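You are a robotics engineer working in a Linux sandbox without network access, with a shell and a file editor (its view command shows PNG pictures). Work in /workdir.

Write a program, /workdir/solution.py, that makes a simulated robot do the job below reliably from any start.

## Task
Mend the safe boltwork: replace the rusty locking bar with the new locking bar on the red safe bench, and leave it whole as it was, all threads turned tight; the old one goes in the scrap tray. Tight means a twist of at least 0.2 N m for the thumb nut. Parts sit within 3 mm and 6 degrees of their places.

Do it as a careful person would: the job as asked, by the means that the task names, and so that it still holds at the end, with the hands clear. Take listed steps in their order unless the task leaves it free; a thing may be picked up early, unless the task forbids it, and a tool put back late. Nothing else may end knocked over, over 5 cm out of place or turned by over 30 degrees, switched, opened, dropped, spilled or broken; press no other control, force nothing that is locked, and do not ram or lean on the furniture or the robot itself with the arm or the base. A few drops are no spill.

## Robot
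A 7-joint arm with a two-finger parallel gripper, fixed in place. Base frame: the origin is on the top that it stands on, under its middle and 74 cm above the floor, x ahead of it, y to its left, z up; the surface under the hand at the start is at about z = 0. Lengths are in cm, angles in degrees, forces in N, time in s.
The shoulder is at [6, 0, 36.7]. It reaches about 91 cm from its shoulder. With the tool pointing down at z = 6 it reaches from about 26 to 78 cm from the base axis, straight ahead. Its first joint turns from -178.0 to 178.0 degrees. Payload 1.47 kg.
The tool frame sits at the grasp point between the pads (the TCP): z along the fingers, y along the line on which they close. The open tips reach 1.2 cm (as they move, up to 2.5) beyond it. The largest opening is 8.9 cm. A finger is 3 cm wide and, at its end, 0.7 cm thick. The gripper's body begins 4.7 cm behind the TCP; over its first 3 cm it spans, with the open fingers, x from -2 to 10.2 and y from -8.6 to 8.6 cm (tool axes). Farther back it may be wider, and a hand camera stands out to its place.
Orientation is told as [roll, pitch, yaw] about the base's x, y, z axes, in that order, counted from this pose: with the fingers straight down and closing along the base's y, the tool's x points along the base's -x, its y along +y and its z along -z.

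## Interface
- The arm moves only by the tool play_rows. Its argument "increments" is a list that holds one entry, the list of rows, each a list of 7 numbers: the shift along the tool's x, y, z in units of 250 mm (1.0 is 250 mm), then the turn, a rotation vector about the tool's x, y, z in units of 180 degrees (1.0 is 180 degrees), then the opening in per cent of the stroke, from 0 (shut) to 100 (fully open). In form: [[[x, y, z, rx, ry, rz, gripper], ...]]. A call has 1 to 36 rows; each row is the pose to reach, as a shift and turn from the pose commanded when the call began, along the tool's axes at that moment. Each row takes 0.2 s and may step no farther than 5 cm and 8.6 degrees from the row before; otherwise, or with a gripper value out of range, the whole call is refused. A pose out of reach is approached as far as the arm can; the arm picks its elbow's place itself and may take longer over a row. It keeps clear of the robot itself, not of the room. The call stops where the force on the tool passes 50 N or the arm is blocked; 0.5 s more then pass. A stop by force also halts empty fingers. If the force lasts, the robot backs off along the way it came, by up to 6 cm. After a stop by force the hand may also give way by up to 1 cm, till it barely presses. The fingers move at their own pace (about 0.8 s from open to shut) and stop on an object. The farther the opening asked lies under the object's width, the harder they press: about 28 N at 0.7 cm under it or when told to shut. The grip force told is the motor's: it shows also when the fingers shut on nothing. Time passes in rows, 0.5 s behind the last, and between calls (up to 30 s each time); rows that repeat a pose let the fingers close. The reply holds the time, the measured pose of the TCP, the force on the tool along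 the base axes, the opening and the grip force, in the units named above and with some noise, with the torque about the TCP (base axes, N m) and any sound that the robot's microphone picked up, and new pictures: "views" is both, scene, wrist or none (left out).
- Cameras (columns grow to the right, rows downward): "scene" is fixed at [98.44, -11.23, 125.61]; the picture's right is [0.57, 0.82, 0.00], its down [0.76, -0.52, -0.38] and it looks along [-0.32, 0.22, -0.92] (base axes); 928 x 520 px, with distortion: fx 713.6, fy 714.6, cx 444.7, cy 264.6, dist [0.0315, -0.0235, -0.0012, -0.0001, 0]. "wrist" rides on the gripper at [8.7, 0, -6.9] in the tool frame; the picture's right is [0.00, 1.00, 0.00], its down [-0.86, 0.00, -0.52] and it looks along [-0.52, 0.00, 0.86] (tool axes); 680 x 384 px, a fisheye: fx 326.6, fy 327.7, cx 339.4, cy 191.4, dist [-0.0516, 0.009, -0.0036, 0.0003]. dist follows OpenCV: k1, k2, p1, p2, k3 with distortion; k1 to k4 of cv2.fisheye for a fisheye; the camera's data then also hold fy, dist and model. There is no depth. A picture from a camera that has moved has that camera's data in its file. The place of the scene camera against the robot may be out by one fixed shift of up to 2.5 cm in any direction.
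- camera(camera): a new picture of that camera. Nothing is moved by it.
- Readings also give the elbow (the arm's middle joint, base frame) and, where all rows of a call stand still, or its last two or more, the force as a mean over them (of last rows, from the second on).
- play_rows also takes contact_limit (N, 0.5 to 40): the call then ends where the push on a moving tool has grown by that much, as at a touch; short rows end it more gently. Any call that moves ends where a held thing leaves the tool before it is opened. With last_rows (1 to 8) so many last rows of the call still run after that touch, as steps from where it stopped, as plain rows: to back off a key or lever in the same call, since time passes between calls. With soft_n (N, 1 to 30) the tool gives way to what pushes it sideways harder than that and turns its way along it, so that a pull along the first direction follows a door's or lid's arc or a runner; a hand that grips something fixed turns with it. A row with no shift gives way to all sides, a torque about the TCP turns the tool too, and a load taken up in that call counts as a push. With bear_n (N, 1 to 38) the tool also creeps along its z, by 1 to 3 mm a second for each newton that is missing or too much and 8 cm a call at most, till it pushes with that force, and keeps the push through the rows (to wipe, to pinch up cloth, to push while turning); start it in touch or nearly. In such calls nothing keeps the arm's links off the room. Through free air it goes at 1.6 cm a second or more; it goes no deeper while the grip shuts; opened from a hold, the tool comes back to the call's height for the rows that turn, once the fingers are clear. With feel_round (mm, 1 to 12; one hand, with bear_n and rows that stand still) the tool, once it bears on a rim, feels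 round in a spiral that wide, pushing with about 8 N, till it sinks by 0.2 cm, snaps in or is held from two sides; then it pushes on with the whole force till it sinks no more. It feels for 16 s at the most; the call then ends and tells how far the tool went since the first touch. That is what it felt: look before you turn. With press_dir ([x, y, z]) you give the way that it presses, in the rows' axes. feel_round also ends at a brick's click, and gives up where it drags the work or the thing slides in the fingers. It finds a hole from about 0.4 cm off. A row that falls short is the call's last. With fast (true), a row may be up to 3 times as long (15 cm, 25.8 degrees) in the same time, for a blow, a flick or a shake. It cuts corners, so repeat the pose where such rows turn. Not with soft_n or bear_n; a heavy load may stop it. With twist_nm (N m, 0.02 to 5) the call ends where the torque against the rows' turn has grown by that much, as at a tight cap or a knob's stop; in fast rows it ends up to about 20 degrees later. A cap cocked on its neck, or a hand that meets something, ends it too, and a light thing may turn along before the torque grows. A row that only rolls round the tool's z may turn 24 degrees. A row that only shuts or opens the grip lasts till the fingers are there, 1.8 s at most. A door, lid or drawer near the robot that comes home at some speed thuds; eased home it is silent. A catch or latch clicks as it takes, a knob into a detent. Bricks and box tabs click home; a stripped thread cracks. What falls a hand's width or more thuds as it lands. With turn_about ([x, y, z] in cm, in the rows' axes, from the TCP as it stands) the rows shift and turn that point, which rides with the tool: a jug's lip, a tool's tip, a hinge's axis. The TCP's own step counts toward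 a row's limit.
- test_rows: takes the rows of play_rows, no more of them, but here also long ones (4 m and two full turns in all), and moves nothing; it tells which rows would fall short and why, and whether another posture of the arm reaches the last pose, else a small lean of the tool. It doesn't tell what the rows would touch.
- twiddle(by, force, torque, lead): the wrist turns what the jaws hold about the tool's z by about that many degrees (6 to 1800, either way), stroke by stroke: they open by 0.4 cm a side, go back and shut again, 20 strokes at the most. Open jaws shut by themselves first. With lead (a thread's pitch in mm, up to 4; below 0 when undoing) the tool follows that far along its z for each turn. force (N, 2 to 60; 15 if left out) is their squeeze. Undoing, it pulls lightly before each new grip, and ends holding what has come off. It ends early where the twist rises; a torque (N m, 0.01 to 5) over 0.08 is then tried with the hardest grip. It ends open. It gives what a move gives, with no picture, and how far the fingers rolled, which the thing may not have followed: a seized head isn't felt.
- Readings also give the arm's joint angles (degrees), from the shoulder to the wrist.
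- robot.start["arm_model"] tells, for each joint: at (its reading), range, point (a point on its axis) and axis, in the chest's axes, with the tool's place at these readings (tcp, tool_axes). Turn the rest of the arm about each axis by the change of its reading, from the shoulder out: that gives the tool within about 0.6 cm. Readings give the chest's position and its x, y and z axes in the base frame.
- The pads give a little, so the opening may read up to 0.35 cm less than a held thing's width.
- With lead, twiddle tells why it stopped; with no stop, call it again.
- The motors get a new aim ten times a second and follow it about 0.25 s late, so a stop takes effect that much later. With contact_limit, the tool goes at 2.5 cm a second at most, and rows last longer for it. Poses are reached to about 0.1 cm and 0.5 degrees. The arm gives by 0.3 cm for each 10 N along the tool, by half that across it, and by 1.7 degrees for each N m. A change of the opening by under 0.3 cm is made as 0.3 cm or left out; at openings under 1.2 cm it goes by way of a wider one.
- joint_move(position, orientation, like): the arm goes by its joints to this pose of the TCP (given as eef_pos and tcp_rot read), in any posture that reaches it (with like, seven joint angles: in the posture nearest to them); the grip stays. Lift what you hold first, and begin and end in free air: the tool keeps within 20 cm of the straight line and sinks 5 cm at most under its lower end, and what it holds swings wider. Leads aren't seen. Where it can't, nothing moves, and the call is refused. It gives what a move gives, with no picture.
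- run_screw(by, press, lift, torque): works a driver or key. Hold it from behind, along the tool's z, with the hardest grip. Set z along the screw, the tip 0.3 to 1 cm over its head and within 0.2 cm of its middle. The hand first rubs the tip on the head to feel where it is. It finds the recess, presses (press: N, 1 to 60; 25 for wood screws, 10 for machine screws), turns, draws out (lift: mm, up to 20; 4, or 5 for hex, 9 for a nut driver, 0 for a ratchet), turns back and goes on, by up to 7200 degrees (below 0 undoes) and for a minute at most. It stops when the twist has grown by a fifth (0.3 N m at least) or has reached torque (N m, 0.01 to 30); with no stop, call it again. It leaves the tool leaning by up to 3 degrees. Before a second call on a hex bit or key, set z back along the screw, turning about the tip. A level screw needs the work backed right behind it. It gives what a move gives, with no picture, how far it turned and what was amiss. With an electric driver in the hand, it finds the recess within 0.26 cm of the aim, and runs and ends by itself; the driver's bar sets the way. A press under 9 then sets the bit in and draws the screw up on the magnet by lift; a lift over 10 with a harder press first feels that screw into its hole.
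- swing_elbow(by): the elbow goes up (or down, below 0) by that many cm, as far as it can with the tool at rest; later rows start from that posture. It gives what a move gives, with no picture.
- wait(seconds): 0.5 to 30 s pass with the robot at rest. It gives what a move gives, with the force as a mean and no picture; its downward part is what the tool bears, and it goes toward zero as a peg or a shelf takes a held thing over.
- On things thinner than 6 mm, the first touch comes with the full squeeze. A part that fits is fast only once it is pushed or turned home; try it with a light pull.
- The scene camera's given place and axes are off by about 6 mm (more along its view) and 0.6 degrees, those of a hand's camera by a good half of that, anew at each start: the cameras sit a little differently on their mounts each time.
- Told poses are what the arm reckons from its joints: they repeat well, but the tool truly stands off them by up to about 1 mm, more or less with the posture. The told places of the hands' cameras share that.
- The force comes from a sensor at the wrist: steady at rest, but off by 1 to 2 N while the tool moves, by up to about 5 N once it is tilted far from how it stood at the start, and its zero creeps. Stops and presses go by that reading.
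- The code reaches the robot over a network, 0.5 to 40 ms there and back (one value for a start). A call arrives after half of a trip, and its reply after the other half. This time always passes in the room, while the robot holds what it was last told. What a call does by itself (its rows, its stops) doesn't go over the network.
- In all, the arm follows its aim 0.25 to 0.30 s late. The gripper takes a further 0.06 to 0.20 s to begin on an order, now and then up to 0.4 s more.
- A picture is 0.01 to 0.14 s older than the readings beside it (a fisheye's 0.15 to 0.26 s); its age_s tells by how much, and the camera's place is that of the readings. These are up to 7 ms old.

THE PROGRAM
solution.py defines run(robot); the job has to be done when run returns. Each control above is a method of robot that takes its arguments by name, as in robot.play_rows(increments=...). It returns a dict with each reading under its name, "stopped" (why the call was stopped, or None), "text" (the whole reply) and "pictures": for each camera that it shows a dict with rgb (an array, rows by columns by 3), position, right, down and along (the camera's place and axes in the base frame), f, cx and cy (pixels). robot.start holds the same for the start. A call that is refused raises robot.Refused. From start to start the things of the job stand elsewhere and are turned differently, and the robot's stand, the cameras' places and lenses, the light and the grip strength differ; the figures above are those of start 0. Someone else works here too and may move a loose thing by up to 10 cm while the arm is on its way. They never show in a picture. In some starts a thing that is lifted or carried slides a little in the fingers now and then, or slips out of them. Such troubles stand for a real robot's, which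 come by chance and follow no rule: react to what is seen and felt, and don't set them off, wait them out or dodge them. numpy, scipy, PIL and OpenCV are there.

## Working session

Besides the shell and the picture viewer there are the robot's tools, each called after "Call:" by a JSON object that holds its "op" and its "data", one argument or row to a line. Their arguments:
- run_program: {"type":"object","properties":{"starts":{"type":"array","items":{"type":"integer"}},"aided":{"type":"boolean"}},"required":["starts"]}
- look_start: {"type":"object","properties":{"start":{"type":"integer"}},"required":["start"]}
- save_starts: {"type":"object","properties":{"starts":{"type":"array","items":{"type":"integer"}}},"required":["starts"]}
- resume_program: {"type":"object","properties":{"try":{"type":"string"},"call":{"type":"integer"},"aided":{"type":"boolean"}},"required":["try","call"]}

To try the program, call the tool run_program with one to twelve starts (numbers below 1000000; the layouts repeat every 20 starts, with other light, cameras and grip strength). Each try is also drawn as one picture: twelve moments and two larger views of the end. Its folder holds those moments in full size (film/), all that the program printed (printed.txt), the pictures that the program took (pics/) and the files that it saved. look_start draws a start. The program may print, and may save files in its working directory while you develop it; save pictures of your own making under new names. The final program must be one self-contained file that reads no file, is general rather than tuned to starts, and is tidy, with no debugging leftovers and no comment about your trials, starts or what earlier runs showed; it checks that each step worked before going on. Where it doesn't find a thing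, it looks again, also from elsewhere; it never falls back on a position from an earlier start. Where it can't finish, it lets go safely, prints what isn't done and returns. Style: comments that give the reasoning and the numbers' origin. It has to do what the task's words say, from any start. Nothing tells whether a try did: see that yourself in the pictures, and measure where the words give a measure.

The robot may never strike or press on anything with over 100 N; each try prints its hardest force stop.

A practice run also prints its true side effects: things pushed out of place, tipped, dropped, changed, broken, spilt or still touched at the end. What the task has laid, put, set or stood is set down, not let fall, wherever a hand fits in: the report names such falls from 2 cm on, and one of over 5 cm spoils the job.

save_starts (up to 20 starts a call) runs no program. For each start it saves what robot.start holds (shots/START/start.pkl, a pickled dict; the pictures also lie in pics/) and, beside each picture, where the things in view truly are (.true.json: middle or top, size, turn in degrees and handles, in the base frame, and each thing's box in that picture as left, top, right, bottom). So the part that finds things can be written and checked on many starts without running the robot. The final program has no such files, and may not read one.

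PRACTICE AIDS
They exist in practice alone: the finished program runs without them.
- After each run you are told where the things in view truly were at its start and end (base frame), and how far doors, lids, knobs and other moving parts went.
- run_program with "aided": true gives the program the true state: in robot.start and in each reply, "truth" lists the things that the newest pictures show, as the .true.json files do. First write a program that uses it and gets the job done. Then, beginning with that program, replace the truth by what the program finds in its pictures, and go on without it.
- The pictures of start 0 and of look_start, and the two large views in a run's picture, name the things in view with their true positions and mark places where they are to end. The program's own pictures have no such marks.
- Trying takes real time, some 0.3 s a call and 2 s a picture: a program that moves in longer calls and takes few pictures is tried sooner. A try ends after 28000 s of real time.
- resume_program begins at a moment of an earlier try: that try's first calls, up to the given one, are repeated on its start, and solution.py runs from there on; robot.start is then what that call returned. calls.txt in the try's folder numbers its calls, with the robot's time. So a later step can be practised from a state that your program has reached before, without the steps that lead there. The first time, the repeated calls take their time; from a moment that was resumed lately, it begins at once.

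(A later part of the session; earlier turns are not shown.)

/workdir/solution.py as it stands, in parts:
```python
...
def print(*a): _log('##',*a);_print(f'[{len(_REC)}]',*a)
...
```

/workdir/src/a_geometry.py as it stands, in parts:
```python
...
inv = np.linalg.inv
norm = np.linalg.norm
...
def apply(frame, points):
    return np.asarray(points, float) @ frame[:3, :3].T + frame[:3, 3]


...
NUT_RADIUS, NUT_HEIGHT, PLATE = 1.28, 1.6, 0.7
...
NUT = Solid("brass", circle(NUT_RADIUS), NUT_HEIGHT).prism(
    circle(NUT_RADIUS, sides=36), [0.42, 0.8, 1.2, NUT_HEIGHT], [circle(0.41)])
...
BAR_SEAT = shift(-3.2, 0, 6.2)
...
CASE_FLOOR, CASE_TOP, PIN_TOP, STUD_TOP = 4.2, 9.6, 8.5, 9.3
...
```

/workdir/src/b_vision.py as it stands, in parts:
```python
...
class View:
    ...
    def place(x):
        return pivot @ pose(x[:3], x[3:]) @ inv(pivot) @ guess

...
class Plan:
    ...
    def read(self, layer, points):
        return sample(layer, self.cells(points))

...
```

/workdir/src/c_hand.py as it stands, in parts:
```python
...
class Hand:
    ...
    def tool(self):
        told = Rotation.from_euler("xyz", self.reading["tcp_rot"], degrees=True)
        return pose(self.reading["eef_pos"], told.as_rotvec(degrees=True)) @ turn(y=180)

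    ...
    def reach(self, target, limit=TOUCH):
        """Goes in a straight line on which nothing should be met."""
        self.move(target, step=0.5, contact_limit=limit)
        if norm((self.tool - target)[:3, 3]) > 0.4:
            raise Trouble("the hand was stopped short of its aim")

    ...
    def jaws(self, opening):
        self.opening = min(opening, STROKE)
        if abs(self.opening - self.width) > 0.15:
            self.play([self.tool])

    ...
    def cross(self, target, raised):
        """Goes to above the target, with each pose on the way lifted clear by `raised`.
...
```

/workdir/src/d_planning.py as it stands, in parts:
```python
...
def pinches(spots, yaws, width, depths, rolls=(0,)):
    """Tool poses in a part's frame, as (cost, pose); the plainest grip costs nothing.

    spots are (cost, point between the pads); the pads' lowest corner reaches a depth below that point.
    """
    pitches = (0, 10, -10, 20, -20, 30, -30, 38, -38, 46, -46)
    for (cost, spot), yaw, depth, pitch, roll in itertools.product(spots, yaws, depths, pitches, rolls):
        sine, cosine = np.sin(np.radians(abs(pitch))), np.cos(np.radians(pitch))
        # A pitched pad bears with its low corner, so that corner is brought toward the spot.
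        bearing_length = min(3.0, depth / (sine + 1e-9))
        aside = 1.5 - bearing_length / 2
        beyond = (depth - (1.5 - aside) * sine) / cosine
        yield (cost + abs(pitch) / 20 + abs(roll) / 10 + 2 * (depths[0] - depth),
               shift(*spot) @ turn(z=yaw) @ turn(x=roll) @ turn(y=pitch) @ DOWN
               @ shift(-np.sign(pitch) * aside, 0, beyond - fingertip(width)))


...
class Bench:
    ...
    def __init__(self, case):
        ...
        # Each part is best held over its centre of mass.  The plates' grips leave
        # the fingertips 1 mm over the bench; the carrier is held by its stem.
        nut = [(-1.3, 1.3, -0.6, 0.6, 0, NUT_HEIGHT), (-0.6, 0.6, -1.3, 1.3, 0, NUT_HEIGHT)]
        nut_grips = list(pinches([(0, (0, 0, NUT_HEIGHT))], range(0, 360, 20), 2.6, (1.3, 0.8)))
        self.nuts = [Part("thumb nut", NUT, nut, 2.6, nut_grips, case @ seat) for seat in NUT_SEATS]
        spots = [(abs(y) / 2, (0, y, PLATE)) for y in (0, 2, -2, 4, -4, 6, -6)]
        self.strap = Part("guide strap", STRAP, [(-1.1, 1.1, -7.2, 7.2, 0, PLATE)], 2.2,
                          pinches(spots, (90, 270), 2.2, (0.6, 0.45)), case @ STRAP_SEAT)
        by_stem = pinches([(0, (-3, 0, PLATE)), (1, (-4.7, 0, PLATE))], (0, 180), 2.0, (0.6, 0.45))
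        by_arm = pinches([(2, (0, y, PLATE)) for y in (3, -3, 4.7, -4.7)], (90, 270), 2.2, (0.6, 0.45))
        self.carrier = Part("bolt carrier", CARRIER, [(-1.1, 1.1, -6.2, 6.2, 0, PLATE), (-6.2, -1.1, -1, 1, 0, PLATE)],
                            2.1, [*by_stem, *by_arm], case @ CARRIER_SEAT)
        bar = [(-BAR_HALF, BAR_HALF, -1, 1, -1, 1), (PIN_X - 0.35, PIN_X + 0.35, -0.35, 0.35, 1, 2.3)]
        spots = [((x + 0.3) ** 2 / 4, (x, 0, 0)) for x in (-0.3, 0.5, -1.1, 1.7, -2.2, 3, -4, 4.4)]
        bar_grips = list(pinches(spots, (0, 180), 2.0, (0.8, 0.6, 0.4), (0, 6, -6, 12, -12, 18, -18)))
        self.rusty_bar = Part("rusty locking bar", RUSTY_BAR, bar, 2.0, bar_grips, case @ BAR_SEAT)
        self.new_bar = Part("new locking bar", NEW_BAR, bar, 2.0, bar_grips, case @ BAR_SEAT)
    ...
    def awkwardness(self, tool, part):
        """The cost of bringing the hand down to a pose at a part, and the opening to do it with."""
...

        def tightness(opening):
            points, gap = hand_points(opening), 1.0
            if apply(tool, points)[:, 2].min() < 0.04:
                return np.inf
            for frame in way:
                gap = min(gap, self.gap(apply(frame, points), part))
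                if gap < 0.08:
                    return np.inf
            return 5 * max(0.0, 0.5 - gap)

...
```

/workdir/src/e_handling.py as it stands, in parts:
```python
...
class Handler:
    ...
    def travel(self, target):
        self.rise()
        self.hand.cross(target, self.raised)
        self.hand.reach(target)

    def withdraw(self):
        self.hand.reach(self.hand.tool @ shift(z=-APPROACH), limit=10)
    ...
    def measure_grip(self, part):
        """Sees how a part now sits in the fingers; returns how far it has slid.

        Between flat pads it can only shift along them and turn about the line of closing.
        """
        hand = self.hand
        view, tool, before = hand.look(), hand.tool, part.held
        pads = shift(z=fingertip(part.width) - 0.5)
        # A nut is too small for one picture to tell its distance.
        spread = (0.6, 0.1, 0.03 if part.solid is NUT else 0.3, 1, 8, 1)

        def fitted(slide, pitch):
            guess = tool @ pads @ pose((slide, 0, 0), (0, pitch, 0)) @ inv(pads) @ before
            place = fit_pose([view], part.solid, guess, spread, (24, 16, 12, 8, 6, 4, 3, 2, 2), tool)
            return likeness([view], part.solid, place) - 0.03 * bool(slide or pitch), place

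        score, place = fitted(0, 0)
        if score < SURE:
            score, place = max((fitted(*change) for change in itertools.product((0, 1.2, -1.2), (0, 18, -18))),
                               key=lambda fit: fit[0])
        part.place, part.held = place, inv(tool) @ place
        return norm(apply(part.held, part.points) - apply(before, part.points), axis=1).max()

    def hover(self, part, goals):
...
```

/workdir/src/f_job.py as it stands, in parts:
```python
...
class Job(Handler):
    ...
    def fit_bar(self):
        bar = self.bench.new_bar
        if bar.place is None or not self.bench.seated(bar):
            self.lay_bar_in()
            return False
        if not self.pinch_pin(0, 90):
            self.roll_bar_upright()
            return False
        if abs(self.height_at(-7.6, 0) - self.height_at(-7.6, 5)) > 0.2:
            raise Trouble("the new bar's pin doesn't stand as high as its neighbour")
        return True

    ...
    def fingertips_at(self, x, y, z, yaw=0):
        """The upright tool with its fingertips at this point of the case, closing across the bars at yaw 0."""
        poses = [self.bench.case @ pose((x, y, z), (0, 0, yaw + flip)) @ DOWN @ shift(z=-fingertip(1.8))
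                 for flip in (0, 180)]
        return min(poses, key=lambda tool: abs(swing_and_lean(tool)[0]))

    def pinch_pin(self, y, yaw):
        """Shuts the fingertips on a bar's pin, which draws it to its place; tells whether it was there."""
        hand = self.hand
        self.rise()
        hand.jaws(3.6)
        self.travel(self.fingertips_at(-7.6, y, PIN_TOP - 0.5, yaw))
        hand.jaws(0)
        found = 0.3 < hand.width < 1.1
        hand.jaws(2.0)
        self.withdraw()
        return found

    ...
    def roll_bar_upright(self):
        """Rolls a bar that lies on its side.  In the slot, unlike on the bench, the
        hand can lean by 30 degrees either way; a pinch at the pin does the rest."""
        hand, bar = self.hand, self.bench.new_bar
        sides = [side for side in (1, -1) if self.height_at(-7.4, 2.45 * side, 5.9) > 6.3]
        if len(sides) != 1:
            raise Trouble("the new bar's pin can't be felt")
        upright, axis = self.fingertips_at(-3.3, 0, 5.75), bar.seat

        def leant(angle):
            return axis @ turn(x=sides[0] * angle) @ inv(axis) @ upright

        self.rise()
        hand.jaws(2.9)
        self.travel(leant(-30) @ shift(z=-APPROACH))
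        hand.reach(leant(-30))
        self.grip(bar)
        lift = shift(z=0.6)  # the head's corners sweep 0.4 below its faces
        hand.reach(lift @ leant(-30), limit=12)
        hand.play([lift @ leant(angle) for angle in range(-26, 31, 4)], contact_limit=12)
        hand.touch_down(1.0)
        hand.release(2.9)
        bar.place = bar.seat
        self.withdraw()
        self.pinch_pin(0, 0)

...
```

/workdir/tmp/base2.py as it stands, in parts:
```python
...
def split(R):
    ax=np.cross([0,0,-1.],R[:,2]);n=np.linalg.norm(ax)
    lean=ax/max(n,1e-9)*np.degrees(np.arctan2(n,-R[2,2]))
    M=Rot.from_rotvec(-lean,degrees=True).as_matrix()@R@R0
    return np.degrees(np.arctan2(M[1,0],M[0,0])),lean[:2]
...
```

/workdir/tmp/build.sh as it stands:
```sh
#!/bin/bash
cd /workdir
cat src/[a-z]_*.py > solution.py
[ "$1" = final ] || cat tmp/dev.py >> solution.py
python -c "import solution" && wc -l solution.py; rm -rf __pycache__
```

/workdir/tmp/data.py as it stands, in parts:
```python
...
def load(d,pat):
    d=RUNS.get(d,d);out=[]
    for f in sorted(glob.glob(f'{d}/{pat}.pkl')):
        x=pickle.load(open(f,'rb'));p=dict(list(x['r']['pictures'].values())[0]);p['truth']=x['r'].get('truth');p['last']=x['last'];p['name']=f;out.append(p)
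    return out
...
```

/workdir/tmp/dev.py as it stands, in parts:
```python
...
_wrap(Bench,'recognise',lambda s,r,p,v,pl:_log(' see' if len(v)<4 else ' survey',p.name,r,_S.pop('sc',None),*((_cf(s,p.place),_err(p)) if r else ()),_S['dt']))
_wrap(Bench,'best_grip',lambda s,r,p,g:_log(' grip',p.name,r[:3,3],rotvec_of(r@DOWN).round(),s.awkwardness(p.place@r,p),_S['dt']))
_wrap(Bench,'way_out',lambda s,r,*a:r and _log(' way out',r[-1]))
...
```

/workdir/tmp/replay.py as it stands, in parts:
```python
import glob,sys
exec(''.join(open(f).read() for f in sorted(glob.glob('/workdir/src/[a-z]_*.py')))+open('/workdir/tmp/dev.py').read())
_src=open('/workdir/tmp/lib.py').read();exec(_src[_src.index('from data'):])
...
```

```bash
cd /workdir && cut -c1-170 runs/008_start22/log.txt
```

```text
[24 37]  survey new locking bar True [0.78, 0.71, 0.55, 0.51, 0.54, 0.63] [ -3.9 -15.    1.  168.7   0. ] err [-0.05 -0.13 -0.05] yaw 0 truetilt 0 0.6
[24 37]  survey scrap tray True [0.92, 0.66, 0.61] [ 11.5   8.4   0.  123.2   0. ]  0.3
[28 44]  see thumb nut True [0.73] [-0.  -2.4  8.   0.3  0. ] err [-0.13 -0.   -0.09] yaw 0 truetilt 0 0.0
[32 118] twiddle -910.0 11.13 3.84 None
[35 181] twiddle -710.0 11.33 3.72 None
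[38 241] twiddle -720.0 12.11 2.4 it has come off its thread and is still held
[40 243]  held thumb nut slid 0.09 [0.05 0.03 2.8 ] tilt 1.17 err [-0.21  0.02  0.12] yaw -22 truetilt 0 0.7
[46 258]  held thumb nut slid 0.04 [0.08 0.03 2.8 ] tilt 0.11 err [-0.06 -0.15  0.1 ] yaw -23 truetilt 1 1.0
[48 263]  lower thumb nut 0.12 [-16.5 -18.    0.  -54.7   0. ]
[55 276]  see thumb nut True [0.88] [-16.5 -18.    0.  -54.5   0. ] err [-0.09 -0.08  0.  ] yaw -23 truetilt 0 0.1
[59 283]  see thumb nut True [0.73] [-0.1  2.5  7.9 -0.3  0. ] err [-0.2  -0.07 -0.16] yaw -0 truetilt 0 0.0
[63 363] twiddle -911.0 11.12 3.72 None
[66 439] twiddle -900.0 11.39 3.72 None
[69 486] twiddle -540.0 12.19 2.4 it has come off its thread and is still held
[71 488]  held thumb nut slid 0.13 [ 0.05 -0.01  2.8 ] tilt 2.28 err [-0.11 -0.03  0.09] yaw -23 truetilt 0 0.7
[77 503]  held thumb nut slid 0.11 [0.14 0.02 2.8 ] tilt 0.44 err [-0.02 -0.07  0.1 ] yaw -22 truetilt 2 0.7
[79 508]  lower thumb nut 0.12 [-25.5 -18.    0.  -62.5   0. ]
[86 522]  see thumb nut True [0.89] [-25.6 -18.    0.  -62.5   0. ] err [-0.15 -0.07  0.  ] yaw -23 truetilt 0 0.0
[90 529]  see guide strap True [0.78] [ 0.  -0.   7.3 -0.1  0. ] err [-0.1  -0.1  -0.03] yaw -0 truetilt 0 0.0
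[90 529]  grip guide strap [ 0.   -0.    2.75] [ -0.   0. -90.] (np.float64(0.7826590882173164), 3.6) 0.1
[94 536]  check guide strap [0.86] 0.11
[98 543]  held guide strap slid 0.09 [-0.06  0.03  2.77] tilt 0.45 err [-0.14  0.03 -0.12] yaw -1 truetilt 0 0.6
[103 552]  held guide strap slid 0.06 [-0.05  0.02  2.72] tilt 0.51 err [-0.12  0.05  0.  ] yaw -0 truetilt 0 0.6
[105 557]  lower guide strap -0.03 [-36.   -7.5   0.   21.    0. ]
[112 571]  see guide strap True [0.86] [-36.   -7.6   0.   21.    0. ] err [-0.08  0.05 -0.05] yaw -0 truetilt 0 0.1
[116 577]  see bolt carrier True [0.71] [-7.6 -0.   7.2 -0.   0. ] err [-0.08 -0.06 -0.1 ] yaw -0 truetilt 0 0.1
[116 577]  grip bolt carrier [-2.63  0.    2.82] [-0. 10.  0.] (np.float64(0.12227094194150358), 3.5) 0.0
[119 580]  check bolt carrier [0.69] 0.01
[123 587]  held bolt carrier slid 0.05 [3.16 0.04 2.24] tilt 10.18 err [-0.06 -0.02 -0.05] yaw -0 truetilt 0 0.7
[128 597]  held bolt carrier slid 0.06 [3.15 0.03 2.25] tilt 10.32 err [-0.09  0.05 -0.06] yaw 0 truetilt 0 0.6
[130 602]  lower bolt carrier -0.04 [-31.5 -28.5   0.  -72.1   0. ]
[137 617]  see bolt carrier True [0.91] [-31.5 -28.5   0.  -72.2   0. ] err [-0.15  0.01 -0.05] yaw -0 truetilt 0 0.1
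[141 625]  see scrap tray True [0.96] [ 11.3   8.3   0.  121.7   0. ] err [-0.15 -0.11 -0.  ] yaw -0 truetilt 0 0.0
[145 632]  see rusty locking bar True [0.85, 0.75] [-3.2  0.   6.2 -0.   0. ] err [-0.09 -0.06 -0.14] yaw -0 truetilt 0 0.1
[145 632]  grip rusty locking bar [-0.3  0.   1.7] [-0.  0.  0.] (np.float64(0.561992028085244), 3.4) 3.1
[148 639]  check rusty locking bar [0.82] 0.03
[152 647]  held rusty locking bar slid 0.12 [0.22 0.01 1.78] tilt 0.28 err [-0.14 -0.03 -0.07] yaw -0 truetilt 0 0.7
[155 654]  held rusty locking bar slid 0.14 [0.26 0.02 1.69] tilt 0.39 err [-0.13 -0.06 -0.02] yaw -1 truetilt 0 0.6
[157 655]  check scrap tray [0.97] 0.06
[158 659]  lower rusty locking bar 0.0 [ 11.3   8.3   1.4 -43.3   0. ]
[165 672]  see scrap tray True [0.94] [ 11.4   8.3   0.  122.    0. ] err [-0.12 -0.09  0.  ] yaw -0 truetilt 0 0.1
[169 679]  see rusty locking bar True [0.84, 0.73] [ 11.4   8.2   1.4 -43.2   0. ] err [-0.04 -0.09 -0.14] yaw -0 truetilt 0 0.1
[173 686]  see new locking bar True [0.81, 0.6] [ -4.  -15.    1.  168.9   0. ] err [-0.17 -0.12 -0.05] yaw 1 truetilt 0 0.1
[173 686]  grip new locking bar [-0.3   0.2   1.89] [-6.  0.  0.] (np.float64(0.49029749544253226), 3.4) 0.5
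[177 699]  check new locking bar [0.73] 0.07
[182 710]  held new locking bar slid 0.15 [ 0.19 -0.05  1.89] tilt 6.16 err [-0.09 -0.15  0.02] yaw 1 truetilt 0 0.9
[186 720]  held new locking bar slid 0.1 [ 0.27 -0.02  1.88] tilt 6.11 err [-0.11  0.02  0.02] yaw 1 truetilt 1 0.8
[188 725]  lower new locking bar 0.07 [-2.9  0.   6.2 -0.   0. ]
[197 745] ## Trying again: the hand was stopped short of its aim.
[203 756]  pinch (0, 90) True
[207 766]  height (-7.6, 0) 8.48
[211 774]  height (-7.6, 5) 8.47
[216 785]  see bolt carrier True [0.91] [-31.5 -28.5   0.  -72.2   0. ] err [-0.17  0.02 -0.05] yaw -0 truetilt 0 0.1
[216 785]  grip bolt carrier [-3.    0.    2.75] [-0.  0.  0.] (np.float64(0.0004588585631047219), 3.5) 0.0
[220 793]  check bolt carrier [0.91] 0.06
[225 804]  held bolt carrier slid 0.1 [2.98 0.02 2.81] tilt 0.34 err [-0.15  0.07  0.01] yaw -0 truetilt 0 0.6
[228 809]  held bolt carrier slid 0.12 [2.93 0.04 2.85] tilt 0.44 err [-0.11 -0.07 -0.07] yaw 0 truetilt 0 0.7
[230 814]  lower bolt carrier 0.01 [-7.6 -0.   7.2 -0.   0. ]
[237 826]  see bolt carrier True [0.69, 0.69, 0.69, 0.32] [-7.6 -0.   7.2  0.1  0. ] err [-0.11 -0.08 -0.08] yaw -0 truetilt 0 0.4
[241 834]  see guide strap True [0.85] [-35.9  -7.6   0.   21.    0. ] err [-0.07  0.07 -0.05] yaw -0 truetilt 0 0.1
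[241 834]  grip guide strap [ 0.  -0.   2.6] [ -0.   0. -90.] (np.float64(0.0003540550824196013), 3.6) 0.0
[245 842]  check guide strap [0.91] 0.11
[250 852]  held guide strap slid 0.06 [-0.01  0.03  2.65] tilt 0.31 err [-0.13  0.03  0.01] yaw -0 truetilt 0 0.7
[253 858]  held guide strap slid 0.03 [-0.03  0.02  2.65] tilt 0.19 err [-0.12  0.03 -0.04] yaw -0 truetilt 0 0.6
[255 863]  lower guide strap -0.09 [-0.  -0.   7.3 -0.   0. ]
[262 874]  see guide strap True [0.77] [ 0.1 -0.1  7.3  0.3  0. ] err [-0.04 -0.05  0.02] yaw 0 truetilt 0 0.0
[266 881]  see thumb nut True [0.89] [-16.6 -17.9   0.  -54.3   0. ] err [-0.12 -0.07  0.  ] yaw -23 truetilt 0 0.1
[266 881]  grip thumb nut [0.   0.   2.78] [-0.  0.  0.] (np.float64(0.0013285278114986453), 4.0) 0.3
[270 889]  check thumb nut [0.89] 0.06
[275 900]  held thumb nut slid 0.12 [-0.03 -0.01  2.74] tilt 2.02 err [-0.13  0.04  0.06] yaw -23 truetilt 0 0.6
[278 904]  held thumb nut slid 0.12 [-0.12  0.02  2.74] tilt 4.46 err [-0.17  0.04 -0.06] yaw -22 truetilt 2 0.8
[280 909]  lower thumb nut 0.52 [ -0.   -2.5   8.7 -30.    0. ]
[281 920] STOP play_rows stopped in row 10: it sank and bears again, or is held from two sides; the commanded pose is now the measured one 2.4 [56.06, -32.38, 11.42]
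[287 930]  see thumb nut True [0.75] [ -0.   -2.4   8.7 -29.6   0. ] err [-0.13 -0.02 -0.06] yaw -22 truetilt 0 0.0
[291 1001] twiddle 1080.0 11.36 3.72 None
[294 1065] twiddle 900.0 11.08 3.72 None
[297 1092] twiddle 144.0 10.86 3.64 the twist at the wrist rose to the torque asked for
[302 1102]  see thumb nut True [0.74] [  0.   -2.5   8.  -28.9   0. ] err [-0.1  -0.06 -0.03] yaw -15 truetilt 0 0.0
[306 1110]  see thumb nut True [0.89] [-25.6 -17.9   0.  -62.5   0. ] err [-0.16 -0.03  0.  ] yaw -23 truetilt 0 0.1
[306 1110]  grip thumb nut [0.   0.   2.78] [-0.  0.  0.] (np.float64(0.00048443165362452116), 4.0) 0.3
[310 1118]  check thumb nut [0.9] 0.02
[315 1128]  held thumb nut slid 0.08 [-0.03  0.03  2.78] tilt 0.39 err [-0.14  0.09 -0.06] yaw -23 truetilt 0 0.6
[318 1133]  held thumb nut slid 0.08 [-0.08  0.05  2.78] tilt 2.68 err [-0.18 -0.08 -0.09] yaw -22 truetilt 1 0.7
[320 1138]  lower thumb nut 0.04 [ -0.    2.5   8.7 -30.    0. ]
[326 1148]  see thumb nut True [0.76] [ -0.    2.5   8.7 -30.2   0. ] err [-0.14 -0.04 -0.04] yaw -22 truetilt 0 0.0
[330 1218] twiddle 1090.0 11.36 3.72 None
[333 1282] twiddle 900.0 11.1 3.72 None
[336 1317] twiddle 182.0 10.93 3.64 the twist at the wrist rose to the torque asked for
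[341 1325]  see thumb nut True [0.74] [ -0.1   2.5   8.  -30.5   0. ] err [-0.15 -0.07 -0.08] yaw -9 truetilt 0 0.0
[345 1332]  see scrap tray True [0.95] [ 11.3   8.3   0.  122.    0. ] err [-0.14 -0.1   0.  ] yaw -0 truetilt 0 0.1
[349 1338]  see rusty locking bar True [0.83, 0.76] [ 11.4   8.2   1.4 -43.    0. ] err [-0.03 -0.08 -0.14] yaw -0 truetilt 0 0.1
[349 1338] ## The boltwork is mended.
```

View /workdir/runs/008_start22/film.png

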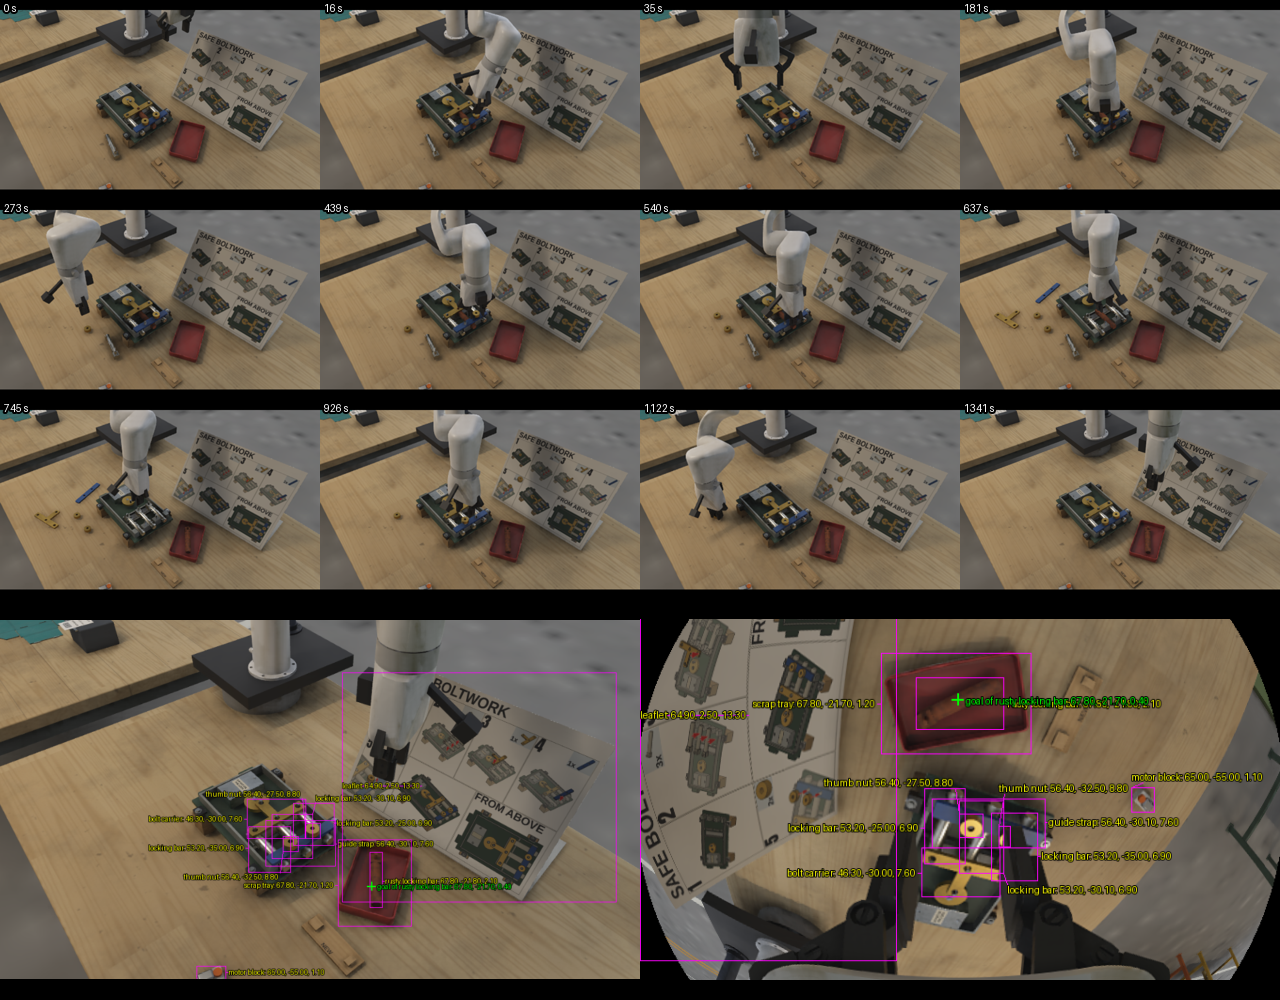

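```bash
cd /workdir/tmp && cat > calls.py <<'E'
import sys,glob,pickle,numpy as np
d,a,b=sys.argv[1],int(sys.argv[2]),int(sys.argv[3])
rec=pickle.load(open(glob.glob(f'/workdir/runs/{d}')[0]+'/rec.pkl','rb'))[1]
for i in range(a,b+1):
    n,k,o=rec[i-1]
    if isinstance(o,str): print(i,n,o);continue
    if n=='camera': print(i,n);continue
    k=dict(k);r=k.pop('increments',None)
    if r: r=(np.array(r[0][-1])*([25]*3+[180]*3+[.089])).round(1).tolist()
    ex=[l[:120] for l in o['text'].split('\n') if not l.startswith(('joints allow','stopped','mean')) and l.split(':')[0] not in ('time_s','eef_pos','tcp_rot','ft_force','ft_torque','width','grip_force','joint angles','elbow','chest position','chest axes')]
    print(i,n[:4],r,k or '',o['eef_pos'],'F',o['ft_force'],'w',o['width'],o['grip_force'],(o['stopped'] or '').replace('the force on the tool changed by as much as was asked','TOUCH').split(';')[0],ex or '')
E
python calls.py '008*' 188 204; python calls.py '008*' 276 283; ls -la --time-style=full-iso ../runs/008_start22/ | cut -c24-; ls -la --time-style=full-iso ../solution.py
```

```text
188 play [0.0, -0.4, 3.9, 0.0, -0.0, 0.0, 0.0] {'contact_limit': 4.0} [53.15, -29.85, 8.1] F [0.2, 0.7, -3.5] w 1.96 27.9 stopped in row 16: TOUCH 
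189 play [-0.0, 0.0, -0.0, -0.0, -0.0, 0.0, 3.4]  [53.14, -29.85, 8.09] F [0.6, 0.0, -1.3] w 3.4 0.0  
190 play [0.0, 0.0, -3.5, 0.0, 0.0, -0.0, 3.4] {'contact_limit': 10} [53.21, -29.48, 11.59] F [0.6, 0.0, -1.4] w 3.4 0.1  
191 play [-0.0, 0.3, -2.7, -0.0, -0.0, 0.0, 3.4] {'contact_limit': 20} [53.21, -29.48, 14.26] F [0.6, 0.0, -1.2] w 3.4 0.0  
192 play [0.0, 0.0, -0.0, -0.0, -0.0, 0.0, 3.6]  [53.22, -29.47, 14.25] F [0.7, 0.1, -1.3] w 3.72 0.2  
193 play [-4.5, 0.6, 0.3, 5.3, -4.7, 89.9, 3.6]  [48.64, -30.01, 14.04] F [0.4, 0.0, -0.9] w 3.72 0.0  
194 play [0.0, -0.1, 3.6, 0.0, -0.1, -0.3, 3.6] {'contact_limit': 4.0} [48.7, -30.07, 10.53] F [0.2, -0.1, -0.7] w 3.72 0.0  
195 play [0.0, -0.0, -0.0, 0.0, 0.0, 0.0, 0.0]  [48.81, -30.21, 10.84] F [0.1, -0.6, 5.0] w 0.0 21.8  
196 play [0.0, -0.0, 0.0, 0.0, -0.0, 0.0, 2.0]  [48.8, -30.2, 10.85] F [0.4, 0.1, -0.8] w 1.99 0.0  
197 play [0.0, 0.0, -3.5, 0.0, -0.0, 0.0, 2.0] {'contact_limit': 10} [48.68, -30.08, 13.98] F [0.4, 0.1, -0.9] w 1.99 0.1  
198 play [0.0, -0.0, 0.0, 0.0, -0.0, 0.0, 3.6]  [48.73, -30.1, 14.01] F [0.3, 0.1, -0.8] w 3.6 0.1  
199 play [-0.1, 0.0, -0.0, 0.3, 0.1, 0.1, 3.6]  [48.66, -30.02, 14.0] F [0.3, 0.0, -0.7] w 3.6 0.1  
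200 play [0.0, -0.0, 3.5, -0.4, 0.2, 0.1, 3.6] {'contact_limit': 4.0} [48.74, -30.07, 10.47] F [0.3, 0.0, -0.9] w 3.6 0.1  
201 play [0.0, 0.0, 0.0, 0.0, 0.0, 0.0, 0.0]  [48.73, -30.06, 10.46] F [0.2, 0.2, -0.8] w 0.79 27.9  
202 play [0.0, 0.0, 0.0, 0.0, 0.0, 0.0, 2.0]  [48.73, -30.06, 10.46] F [0.4, 0.1, -0.9] w 2.04 0.0  
203 play [0.0, 0.0, -3.5, 0.0, 0.0, 0.0, 2.0] {'contact_limit': 10} [48.72, -30.09, 13.91] F [0.4, 0.0, -1.1] w 2.04 0.1  
204 play [0.0, 0.0, 0.0, 0.0, -0.0, 0.0, 0.0]  [48.71, -30.09, 14.0] F [0.4, 0.0, -1.0] w 0.0 20.9  
276 play [-3.1, -22.4, -0.1, 0.3, 1.9, -24.3, 0.0]  [56.12, -32.46, 14.36] F [0.3, -0.1, -1.4] w 2.4 27.7  
277 play [0.1, -0.0, 0.2, -0.3, 0.0, 0.2, 0.0] {'contact_limit': 4.0} [56.26, -32.51, 14.19] F [0.4, -0.1, -1.5] w 2.4 27.6  
278 camera
279 play [-0.0, -0.0, -0.0, 0.2, 2.6, -0.3, 0.0] {'contact_limit': 4.0} [56.24, -32.44, 14.25] F [0.2, -0.2, -1.4] w 2.4 28.2  
280 play [-0.3, -0.0, 3.9, -0.0, -0.0, -0.0, 0.0] {'contact_limit': 4.0} [56.31, -32.49, 11.92] F [0.3, -0.1, -0.2] w 2.4 27.4 stopped in row 15: TOUCH 
281 play [0.0, -0.0, 0.0, -0.0, 0.0, 0.0, 0.0] {'bear_n': 6, 'feel_round': 4} [56.06, -32.38, 11.42] F [0.9, -0.6, 0.1] w 2.4 27.6 stopped in row 10: it sank and bears again, or is held from two sides ['the tool went since the first touch: [-0.3, 0.12, -0.5]']
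282 play [0.0, -0.0, 0.0, 0.0, -0.0, 0.0, 4.0]  [56.07, -32.38, 11.42] F [0.3, -0.2, -0.6] w 4.04 0.1  
283 play [0.0, -0.0, -3.5, 0.0, -0.0, 0.0, 4.0] {'contact_limit': 10} [55.85, -32.22, 14.93] F [0.2, 0.0, -0.9] w 4.04 0.2  

nt     4096 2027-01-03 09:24:04.337426872 +0000 .
nt     4096 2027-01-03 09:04:35.897384166 +0000 ..
nt     7285 1970-01-01 00:00:00.000000000 +0000 calls.txt
nt     4096 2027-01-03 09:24:04.309426871 +0000 film
nt  1551790 1970-01-01 00:00:00.000000000 +0000 film.png
nt     8337 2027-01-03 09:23:41.621902894 +0000 log.txt
nt    12288 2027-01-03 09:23:40.195302169 +0000 pics
nt       89 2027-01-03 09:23:40.313425994 +0000 printed.txt
nt 43348733 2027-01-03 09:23:41.637426042 +0000 rec.pkl
nt    70725 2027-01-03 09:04:35.904383384 +0000 solution.py
-rw-r--r-- 1 agent agent 70725 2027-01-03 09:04:23.890973810 +0000 ../solution.py
```

```bash
cd /workdir && python - <<'E'
p='/workdir/src/d_planning.py';s=open(p).read()
s=s.replace("abs(pitch) / 20 + abs(roll) / 10 + 2 * (depths[0] - depth)","abs(pitch) / 15 + abs(roll) / 10 + 3 * (1 - depth / depths[0])")
s=s.replace("return 5 * max(0.0, 0.5 - gap)","return 4 * max(0.0, wanted - gap)")
s=s.replace('''        def tightness(opening):''','''        # In the case all is known to a millimetre; loose things are known less well.
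        wanted = 0.25 if tool[2, 3] > BAR_SEAT[2, 3] else 0.5

        def tightness(opening):''')
s=s.replace("[(0, (-3, 0, PLATE)), (1,","[(0, (-2.9, 0, PLATE)), (1,")
open(p,'w').write(s)
p='/workdir/src/f_job.py';s=open(p).read()
s=s.replace('''    def pinch_pin(self, y, yaw):''','''    def pinch_pin(self, y, z, yaw):''')
s=s.replace('''        self.travel(self.fingertips_at(-7.6, y, PIN_TOP - 0.5, yaw))
        hand.jaws(0)
''','''        self.travel(self.fingertips_at(-7.6, y, z, yaw))
        for opening in (2.0, 1.3, 0):  # by stages, so that the pin is pushed and not struck
            hand.jaws(opening)
''')
s=s.replace("self.pinch_pin(0, 90)","self.pinch_pin(0, 7.45, 90)").replace("self.pinch_pin(0, 0)","self.pinch_pin(0, 7.9, 0)")
open(p,'w').write(s)
p='/workdir/src/e_handling.py';s=open(p).read()
s=s.replace('''        part.place, part.held = place, inv(tool) @ place
        return norm(apply(part.held, part.points) - apply(before, part.points), axis=1).max()
''','''        slid = norm(apply(place, part.points) - apply(part.place, part.points), axis=1).max()
        if slid > 0.25 or part.solid is not NUT:  # less than that may be the nut's fit erring
            part.place, part.held = place, inv(tool) @ place
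        return slid
''')
s=s.replace('''        self.hand.cross(target, self.raised)
        self.hand.reach(target)
''','''        self.hand.cross(target, self.raised)
        self.hand.reach(target)
        self.hand.reach(target)  # makes up for the last millimetre
''')
open(p,'w').write(s)
p='/workdir/tmp/dev.py';s=open(p).read()
s=s.replace("s.awkwardness(p.place@r,p),","np.array(s.awkwardness(p.place@r,p)),")
open(p,'w').write(s)
E
tmp/build.sh
```

```text
1494 solution.py
```

Call:
{"op": "run_program", "data": {
  "starts": [26,32,37,38,29,36],
  "aided": true
}}

```text
start 26: the program ran to its end; ended at 951 s after 234 calls; force stops 0; side effects: none; picture: runs/009_start26/film.png
truly, at the start (base frame, cm): locking bar middle [30.0, 48.2, 6.9], turned 90.0 degrees; locking bar middle [36.3, 41.1, 1.7], turned -80.0 degrees; locking bar middle [20.0, 48.2, 6.9], turned 90.0 degrees; bolt carrier middle [25.0, 41.3, 7.6], turned 90.0 degrees; guide strap middle [25.0, 51.4, 7.6], turned 90.0 degrees; thumb nut middle [27.5, 51.4, 8.8], turned 90.0 degrees; thumb nut middle [22.5, 51.4, 8.8], turned 90.0 degrees; rusty locking bar middle [25.0, 48.2, 6.9], turned 90.0 degrees; scrap tray top [18.2, 66.4, 0.4], turned 156.0 degrees
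truly, at the end (base frame, cm): locking bar middle [30.0, 48.2, 6.9], turned 90.0 degrees; locking bar middle [34.2, 40.5, 1.0], turned -83.0 degrees; locking bar middle [20.0, 48.2, 6.9], turned 90.0 degrees; bolt carrier middle [45.5, 21.8, 0.4], turned 29.0 degrees; guide strap middle [50.6, 41.0, 0.4], turned 132.0 degrees; thumb nut middle [44.5, 48.5, 0.8], turned 74.0 degrees; thumb nut middle [8.4, 55.9, 0.8], turned 53.0 degrees; rusty locking bar middle [18.3, 66.4, 2.1], turned 142.0 degrees; scrap tray top [18.2, 66.4, 0.4], turned 156.0 degrees; motor block middle [50.0, 60.0, 1.1], turned 76.0 degrees; scrap tray middle [18.2, 66.4, 1.2], turned 156.0 degrees
[197] Trying again: the new locking bar has left the fingers.
[201] Trying again: the fingers can't get at the new locking bar.
[205] Trying again: the fingers can't get at the new locking bar.
[209] Trying again: the fingers can't get at the new locking bar.
[213] Trying again: the fingers can't get at the new locking bar.
[217] Trying again: the fingers can't get at the new locking bar.
[221] Trying again: the fingers can't get at the new locking bar.
[225] Trying again: the fingers can't get at the new locking bar.
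[229] Trying again: the fingers can't get at the new locking bar.
[233] Trying again: the fingers can't get at the new locking bar.
[233] Stopped because the fingers can't get at the new locking bar. Not done: fitting the new bar; refitting the bolt carrier; refitting the guide strap; tightening thumb nut 1; tightening thumb nut 2; checking that the rusty bar is still in the tray.

start 32: the program ran to its end; ended at 1395 s after 404 calls; force stops 0; side effects: none; picture: runs/009_start32/film.png
truly, at the start (base frame, cm): locking bar middle [25.0, 53.2, 6.9], turned 90.0 degrees; locking bar middle [34.3, 76.7, 1.7], turned 76.0 degrees; locking bar middle [15.0, 53.2, 6.9], turned 90.0 degrees; bolt carrier middle [20.0, 46.3, 7.6], turned 90.0 degrees; guide strap middle [20.0, 56.4, 7.6], turned 90.0 degrees; thumb nut middle [22.5, 56.4, 8.8], turned 90.0 degrees; thumb nut middle [17.5, 56.4, 8.8], turned 90.0 degrees; rusty locking bar middle [20.0, 53.2, 6.9], turned 90.0 degrees; scrap tray top [9.4, 69.2, 0.4], turned -21.0 degrees; leaflet middle [-13.7, 65.5, 13.3], turned 94.0 degrees; scrap tray middle [9.4, 69.2, 1.2], turned -21.0 degrees
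truly, at the end (base frame, cm): locking bar middle [25.0, 53.2, 6.9], turned 90.0 degrees; locking bar middle [20.0, 53.2, 6.9], turned 90.0 degrees; locking bar middle [15.0, 53.3, 6.9], turned 90.0 degrees; bolt carrier middle [20.0, 46.3, 7.6], turned 90.0 degrees; guide strap middle [20.0, 56.5, 7.6], turned 90.0 degrees; thumb nut middle [22.5, 56.4, 8.8], turned -103.0 degrees; thumb nut middle [17.5, 56.4, 8.8], turned -103.0 degrees; rusty locking bar middle [9.4, 69.4, 2.1], turned 144.0 degrees; scrap tray top [9.3, 69.2, 0.4], turned -21.0 degrees; scrap tray middle [9.3, 69.2, 1.2], turned -21.0 degrees; leaflet middle [-13.7, 65.5, 13.3], turned 94.0 degrees
[403] The boltwork is mended.

start 37: the program ran to its end; ended at 173 s after 101 calls; force stops 0; side effects: none; picture: runs/009_start37/film.png
truly, at the start (base frame, cm): locking bar middle [27.0, -41.1, 6.9], turned -45.0 degrees; locking bar middle [40.8, -52.0, 1.5], turned -82.0 degrees; locking bar middle [34.1, -34.1, 6.9], turned -45.0 degrees; bolt carrier middle [25.6, -32.7, 7.6], turned -45.0 degrees; guide strap middle [32.8, -39.9, 7.6], turned -45.0 degrees; thumb nut middle [31.1, -41.6, 8.8], turned -45.0 degrees; thumb nut middle [34.6, -38.1, 8.8], turned -45.0 degrees; rusty locking bar middle [30.6, -37.6, 6.9], turned -45.0 degrees; scrap tray top [47.9, -42.2, 0.4], turned 107.0 degrees; leaflet middle [50.1, -12.7, 13.3], turned -46.0 degrees; scrap tray middle [47.9, -42.2, 1.2], turned 107.0 degrees
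truly, at the end (base frame, cm): locking bar middle [27.0, -41.1, 6.9], turned -45.0 degrees; locking bar middle [40.8, -52.0, 1.5], turned -82.0 degrees; locking bar middle [34.1, -34.1, 6.9], turned -45.0 degrees; bolt carrier middle [25.6, -32.7, 7.6], turned -45.0 degrees; guide strap middle [32.8, -39.9, 7.6], turned -45.0 degrees; thumb nut middle [31.1, -41.6, 8.8], turned -45.0 degrees; thumb nut middle [34.6, -38.1, 8.8], turned -45.0 degrees; rusty locking bar middle [30.6, -37.6, 6.9], turned -45.0 degrees; scrap tray top [47.9, -42.2, 0.4], turned 107.0 degrees; scrap tray middle [47.9, -42.2, 1.2], turned 107.0 degrees; leaflet middle [50.1, -12.7, 13.3], turned -46.0 degrees; motor block middle [21.2, -63.6, 1.1], turned -59.0 degrees
[10] Trying again: a place is out of the arm's reach.
[20] Trying again: a place is out of the arm's reach.
[30] Trying again: a place is out of the arm's reach.
[40] Trying again: a place is out of the arm's reach.
[50] Trying again: a place is out of the arm's reach.
[60] Trying again: a place is out of the arm's reach.
[70] Trying again: a place is out of the arm's reach.
[80] Trying again: a place is out of the arm's reach.
[90] Trying again: a place is out of the arm's reach.
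[100] Trying again: a place is out of the arm's reach.
[100] Stopped because a place is out of the arm's reach. Not done: finding the boltwork; taking thumb nut 1 off; taking thumb nut 2 off; taking the guide strap off; taking the bolt carrier off; laying the rusty bar in the scrap tray; fitting the new bar; refitting the bolt carrier; refitting the guide strap; tightening thumb nut 1; tightening thumb nut 2; checking that the rusty bar is still in the tray.

start 38: the program ran to its end; ended at 1380 s after 509 calls; force stops 0; side effects: none; picture: runs/009_start38/film.png
truly, at the start (base frame, cm): locking bar middle [12.9, -62.4, 6.9], turned -45.0 degrees; locking bar middle [5.0, -67.2, 1.7], turned 59.0 degrees; locking bar middle [20.0, -55.3, 6.9], turned -45.0 degrees; bolt carrier middle [11.5, -53.9, 7.6], turned -45.0 degrees; guide strap middle [18.7, -61.1, 7.6], turned -45.0 degrees; thumb nut middle [16.9, -62.9, 8.8], turned -45.0 degrees; thumb nut middle [20.4, -59.3, 8.8], turned -45.0 degrees; rusty locking bar middle [16.4, -58.8, 6.9], turned -45.0 degrees; scrap tray top [16.7, -78.8, 0.4], turned 141.0 degrees; leaflet middle [42.3, -41.8, 13.3], turned -58.0 degrees
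truly, at the end (base frame, cm): locking bar middle [12.9, -62.4, 6.9], turned -45.0 degrees; locking bar middle [16.5, -59.0, 6.9], turned -45.0 degrees; locking bar middle [20.0, -55.3, 6.9], turned -45.0 degrees; bolt carrier middle [-15.1, -40.8, 0.4], turned -117.0 degrees; guide strap middle [-15.3, -59.1, 0.4], turned -19.0 degrees; thumb nut middle [20.9, -39.8, 0.8], turned 120.0 degrees; thumb nut middle [-3.6, -62.2, 0.8], turned -76.0 degrees; rusty locking bar middle [16.8, -78.9, 2.1], turned -54.0 degrees; scrap tray top [16.7, -78.8, 0.4], turned 141.0 degrees; scrap tray middle [16.7, -78.8, 1.2], turned 141.0 degrees; leaflet middle [42.3, -41.8, 13.3], turned -58.0 degrees; motor block middle [7.1, -84.9, 1.1], turned -59.0 degrees
[197] Trying again: the new locking bar can't be set down from this grip.
[231] Trying again: the new locking bar can't be set down from this grip.
[265] Trying again: the new locking bar can't be set down from this grip.
[299] Trying again: the new locking bar can't be set down from this grip.
[333] Trying again: the new locking bar can't be set down from this grip.
[367] Trying again: the new locking bar can't be set down from this grip.
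[395] Trying again: the new locking bar has left the fingers.
[433] Trying again: the new bar didn't go down into its slot.
[472] Trying again: the new locking bar can't be set down from this grip.
[506] Trying again: the new locking bar can't be set down from this grip.
[506] Stopped because the new locking bar can't be set down from this grip. Not done: fitting the new bar; refitting the bolt carrier; refitting the guide strap; tightening thumb nut 1; tightening thumb nut 2; checking that the rusty bar is still in the tray.

start 29: the program ran to its end; ended at 874 s after 292 calls; force stops 0; side effects: sd bolt2 is still touched; picture: runs/009_start29/film.png
truly, at the start (base frame, cm): locking bar middle [53.2, 15.0, 6.9], turned 0.0 degrees; locking bar middle [51.8, 33.9, 1.7], turned 151.0 degrees; locking bar middle [53.2, 25.0, 6.9], turned 0.0 degrees; bolt carrier middle [46.3, 20.0, 7.6], turned 0.0 degrees; guide strap middle [56.4, 20.0, 7.6], turned 0.0 degrees; thumb nut middle [56.4, 17.5, 8.8], turned 0.0 degrees; thumb nut middle [56.4, 22.5, 8.8], turned 0.0 degrees; rusty locking bar middle [53.2, 20.0, 6.9], turned 0.0 degrees; scrap tray top [72.7, 23.4, 0.4], turned -160.0 degrees; motor block middle [65.0, -5.0, 1.1], turned -14.0 degrees
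truly, at the end (base frame, cm): locking bar middle [53.2, 15.0, 6.9], turned 0.0 degrees; locking bar middle [33.1, 14.8, 28.8], turned 28.0 degrees; locking bar middle [53.3, 25.0, 6.9], turned 0.0 degrees; bolt carrier middle [53.9, -8.1, 0.4], turned -9.0 degrees; guide strap middle [65.0, 7.9, 0.4], turned 86.0 degrees; thumb nut middle [60.9, 3.3, 0.8], turned -19.0 degrees; thumb nut middle [51.9, 2.0, 0.8], turned -20.0 degrees; rusty locking bar middle [72.6, 23.5, 2.1], turned 20.0 degrees; scrap tray top [72.7, 23.4, 0.4], turned -160.0 degrees
[110] Trying again: the guide strap has left the fingers.
[144] Trying again: the bolt carrier came to bear above the bench.
[161] Trying again: the bolt carrier came to bear above the bench.
[233] Trying again: the new locking bar can't be set down from this grip.
[262] Trying again: the new locking bar came to bear above the bench.
[281] Trying again: the new locking bar came to bear above the bench.
[283] Trying again: play_rows was refused: row 1 steps farther than a row can; nothing moved.
[284] Trying again: the arm didn't get to where it was sent.
[285] Trying again: the arm didn't get to where it was sent.
[286] Trying again: the arm didn't get to where it was sent.
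[287] Trying again: the arm didn't get to where it was sent.
[288] Trying again: the arm didn't get to where it was sent.
[289] Trying again: the arm didn't get to where it was sent.
[289] Stopped because the arm didn't get to where it was sent. Not done: fitting the new bar; refitting the bolt carrier; refitting the guide strap; tightening thumb nut 1; tightening thumb nut 2; checking that the rusty bar is still in the tray.
[292] The hand couldn't be lifted clear: play_rows was refused: row 1 steps farther than a row can; nothing moved.

start 36: the program ran to its end; ended at 1022 s after 314 calls; force stops 0; side effects: none; picture: runs/009_start36/film.png
truly, at the start (base frame, cm): locking bar middle [62.4, 12.9, 6.9], turned 45.0 degrees; locking bar middle [80.0, 21.3, 1.9], turned -94.0 degrees; locking bar middle [55.3, 19.9, 6.9], turned 45.0 degrees; bolt carrier middle [53.9, 11.5, 7.6], turned 45.0 degrees; guide strap middle [61.1, 18.7, 7.6], turned 45.0 degrees; thumb nut middle [62.9, 16.9, 8.8], turned 45.0 degrees; thumb nut middle [59.3, 20.4, 8.8], turned 45.0 degrees; rusty locking bar middle [58.8, 16.4, 6.9], turned 45.0 degrees; scrap tray top [63.7, 29.7, 0.4], turned 73.0 degrees
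truly, at the end (base frame, cm): locking bar middle [62.4, 12.9, 6.9], turned 45.0 degrees; locking bar middle [66.2, -3.6, 1.7], turned -1.0 degrees; locking bar middle [55.3, 19.9, 6.9], turned 45.0 degrees; bolt carrier middle [55.8, -27.9, 0.4], turned -29.0 degrees; guide strap middle [59.1, -15.3, 0.4], turned 74.0 degrees; thumb nut middle [66.5, 0.6, 0.8], turned 88.0 degrees; thumb nut middle [61.5, -8.1, 0.8], turned -10.0 degrees; rusty locking bar middle [63.6, 29.7, 2.1], turned 58.0 degrees; scrap tray top [63.7, 29.7, 0.4], turned 73.0 degrees; motor block middle [84.9, 7.1, 1.1], turned 31.0 degrees; scrap tray middle [63.7, 29.7, 1.2], turned 73.0 degrees
[39] Trying again: turning the thumb nut ended early: it turns too hard, or the strokes slip, at about 0.47 N m.
[84] Trying again: turning the thumb nut ended early: it turns too hard, or the strokes slip, at about 0.50 N m.
[231] Trying again: the new locking bar can't be set down from this grip.
[240] Trying again: the new locking bar can't be set down from this grip.
[248] Trying again: the new locking bar can't be set down from this grip.
[256] Trying again: the new locking bar can't be set down from this grip.
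[264] Trying again: the new locking bar can't be set down from this grip.
[272] Trying again: the new locking bar can't be set down from this grip.
[280] Trying again: the new locking bar can't be set down from this grip.
[288] Trying again: the new locking bar can't be set down from this grip.
[296] Trying again: the new locking bar can't be set down from this grip.
[304] Trying again: the new locking bar can't be set down from this grip.
[304] Stopped because the new locking bar can't be set down from this grip. Not done: fitting the new bar; refitting the bolt carrier; refitting the guide strap; tightening thumb nut 1; tightening thumb nut 2; checking that the rusty bar is still in the tray.
```

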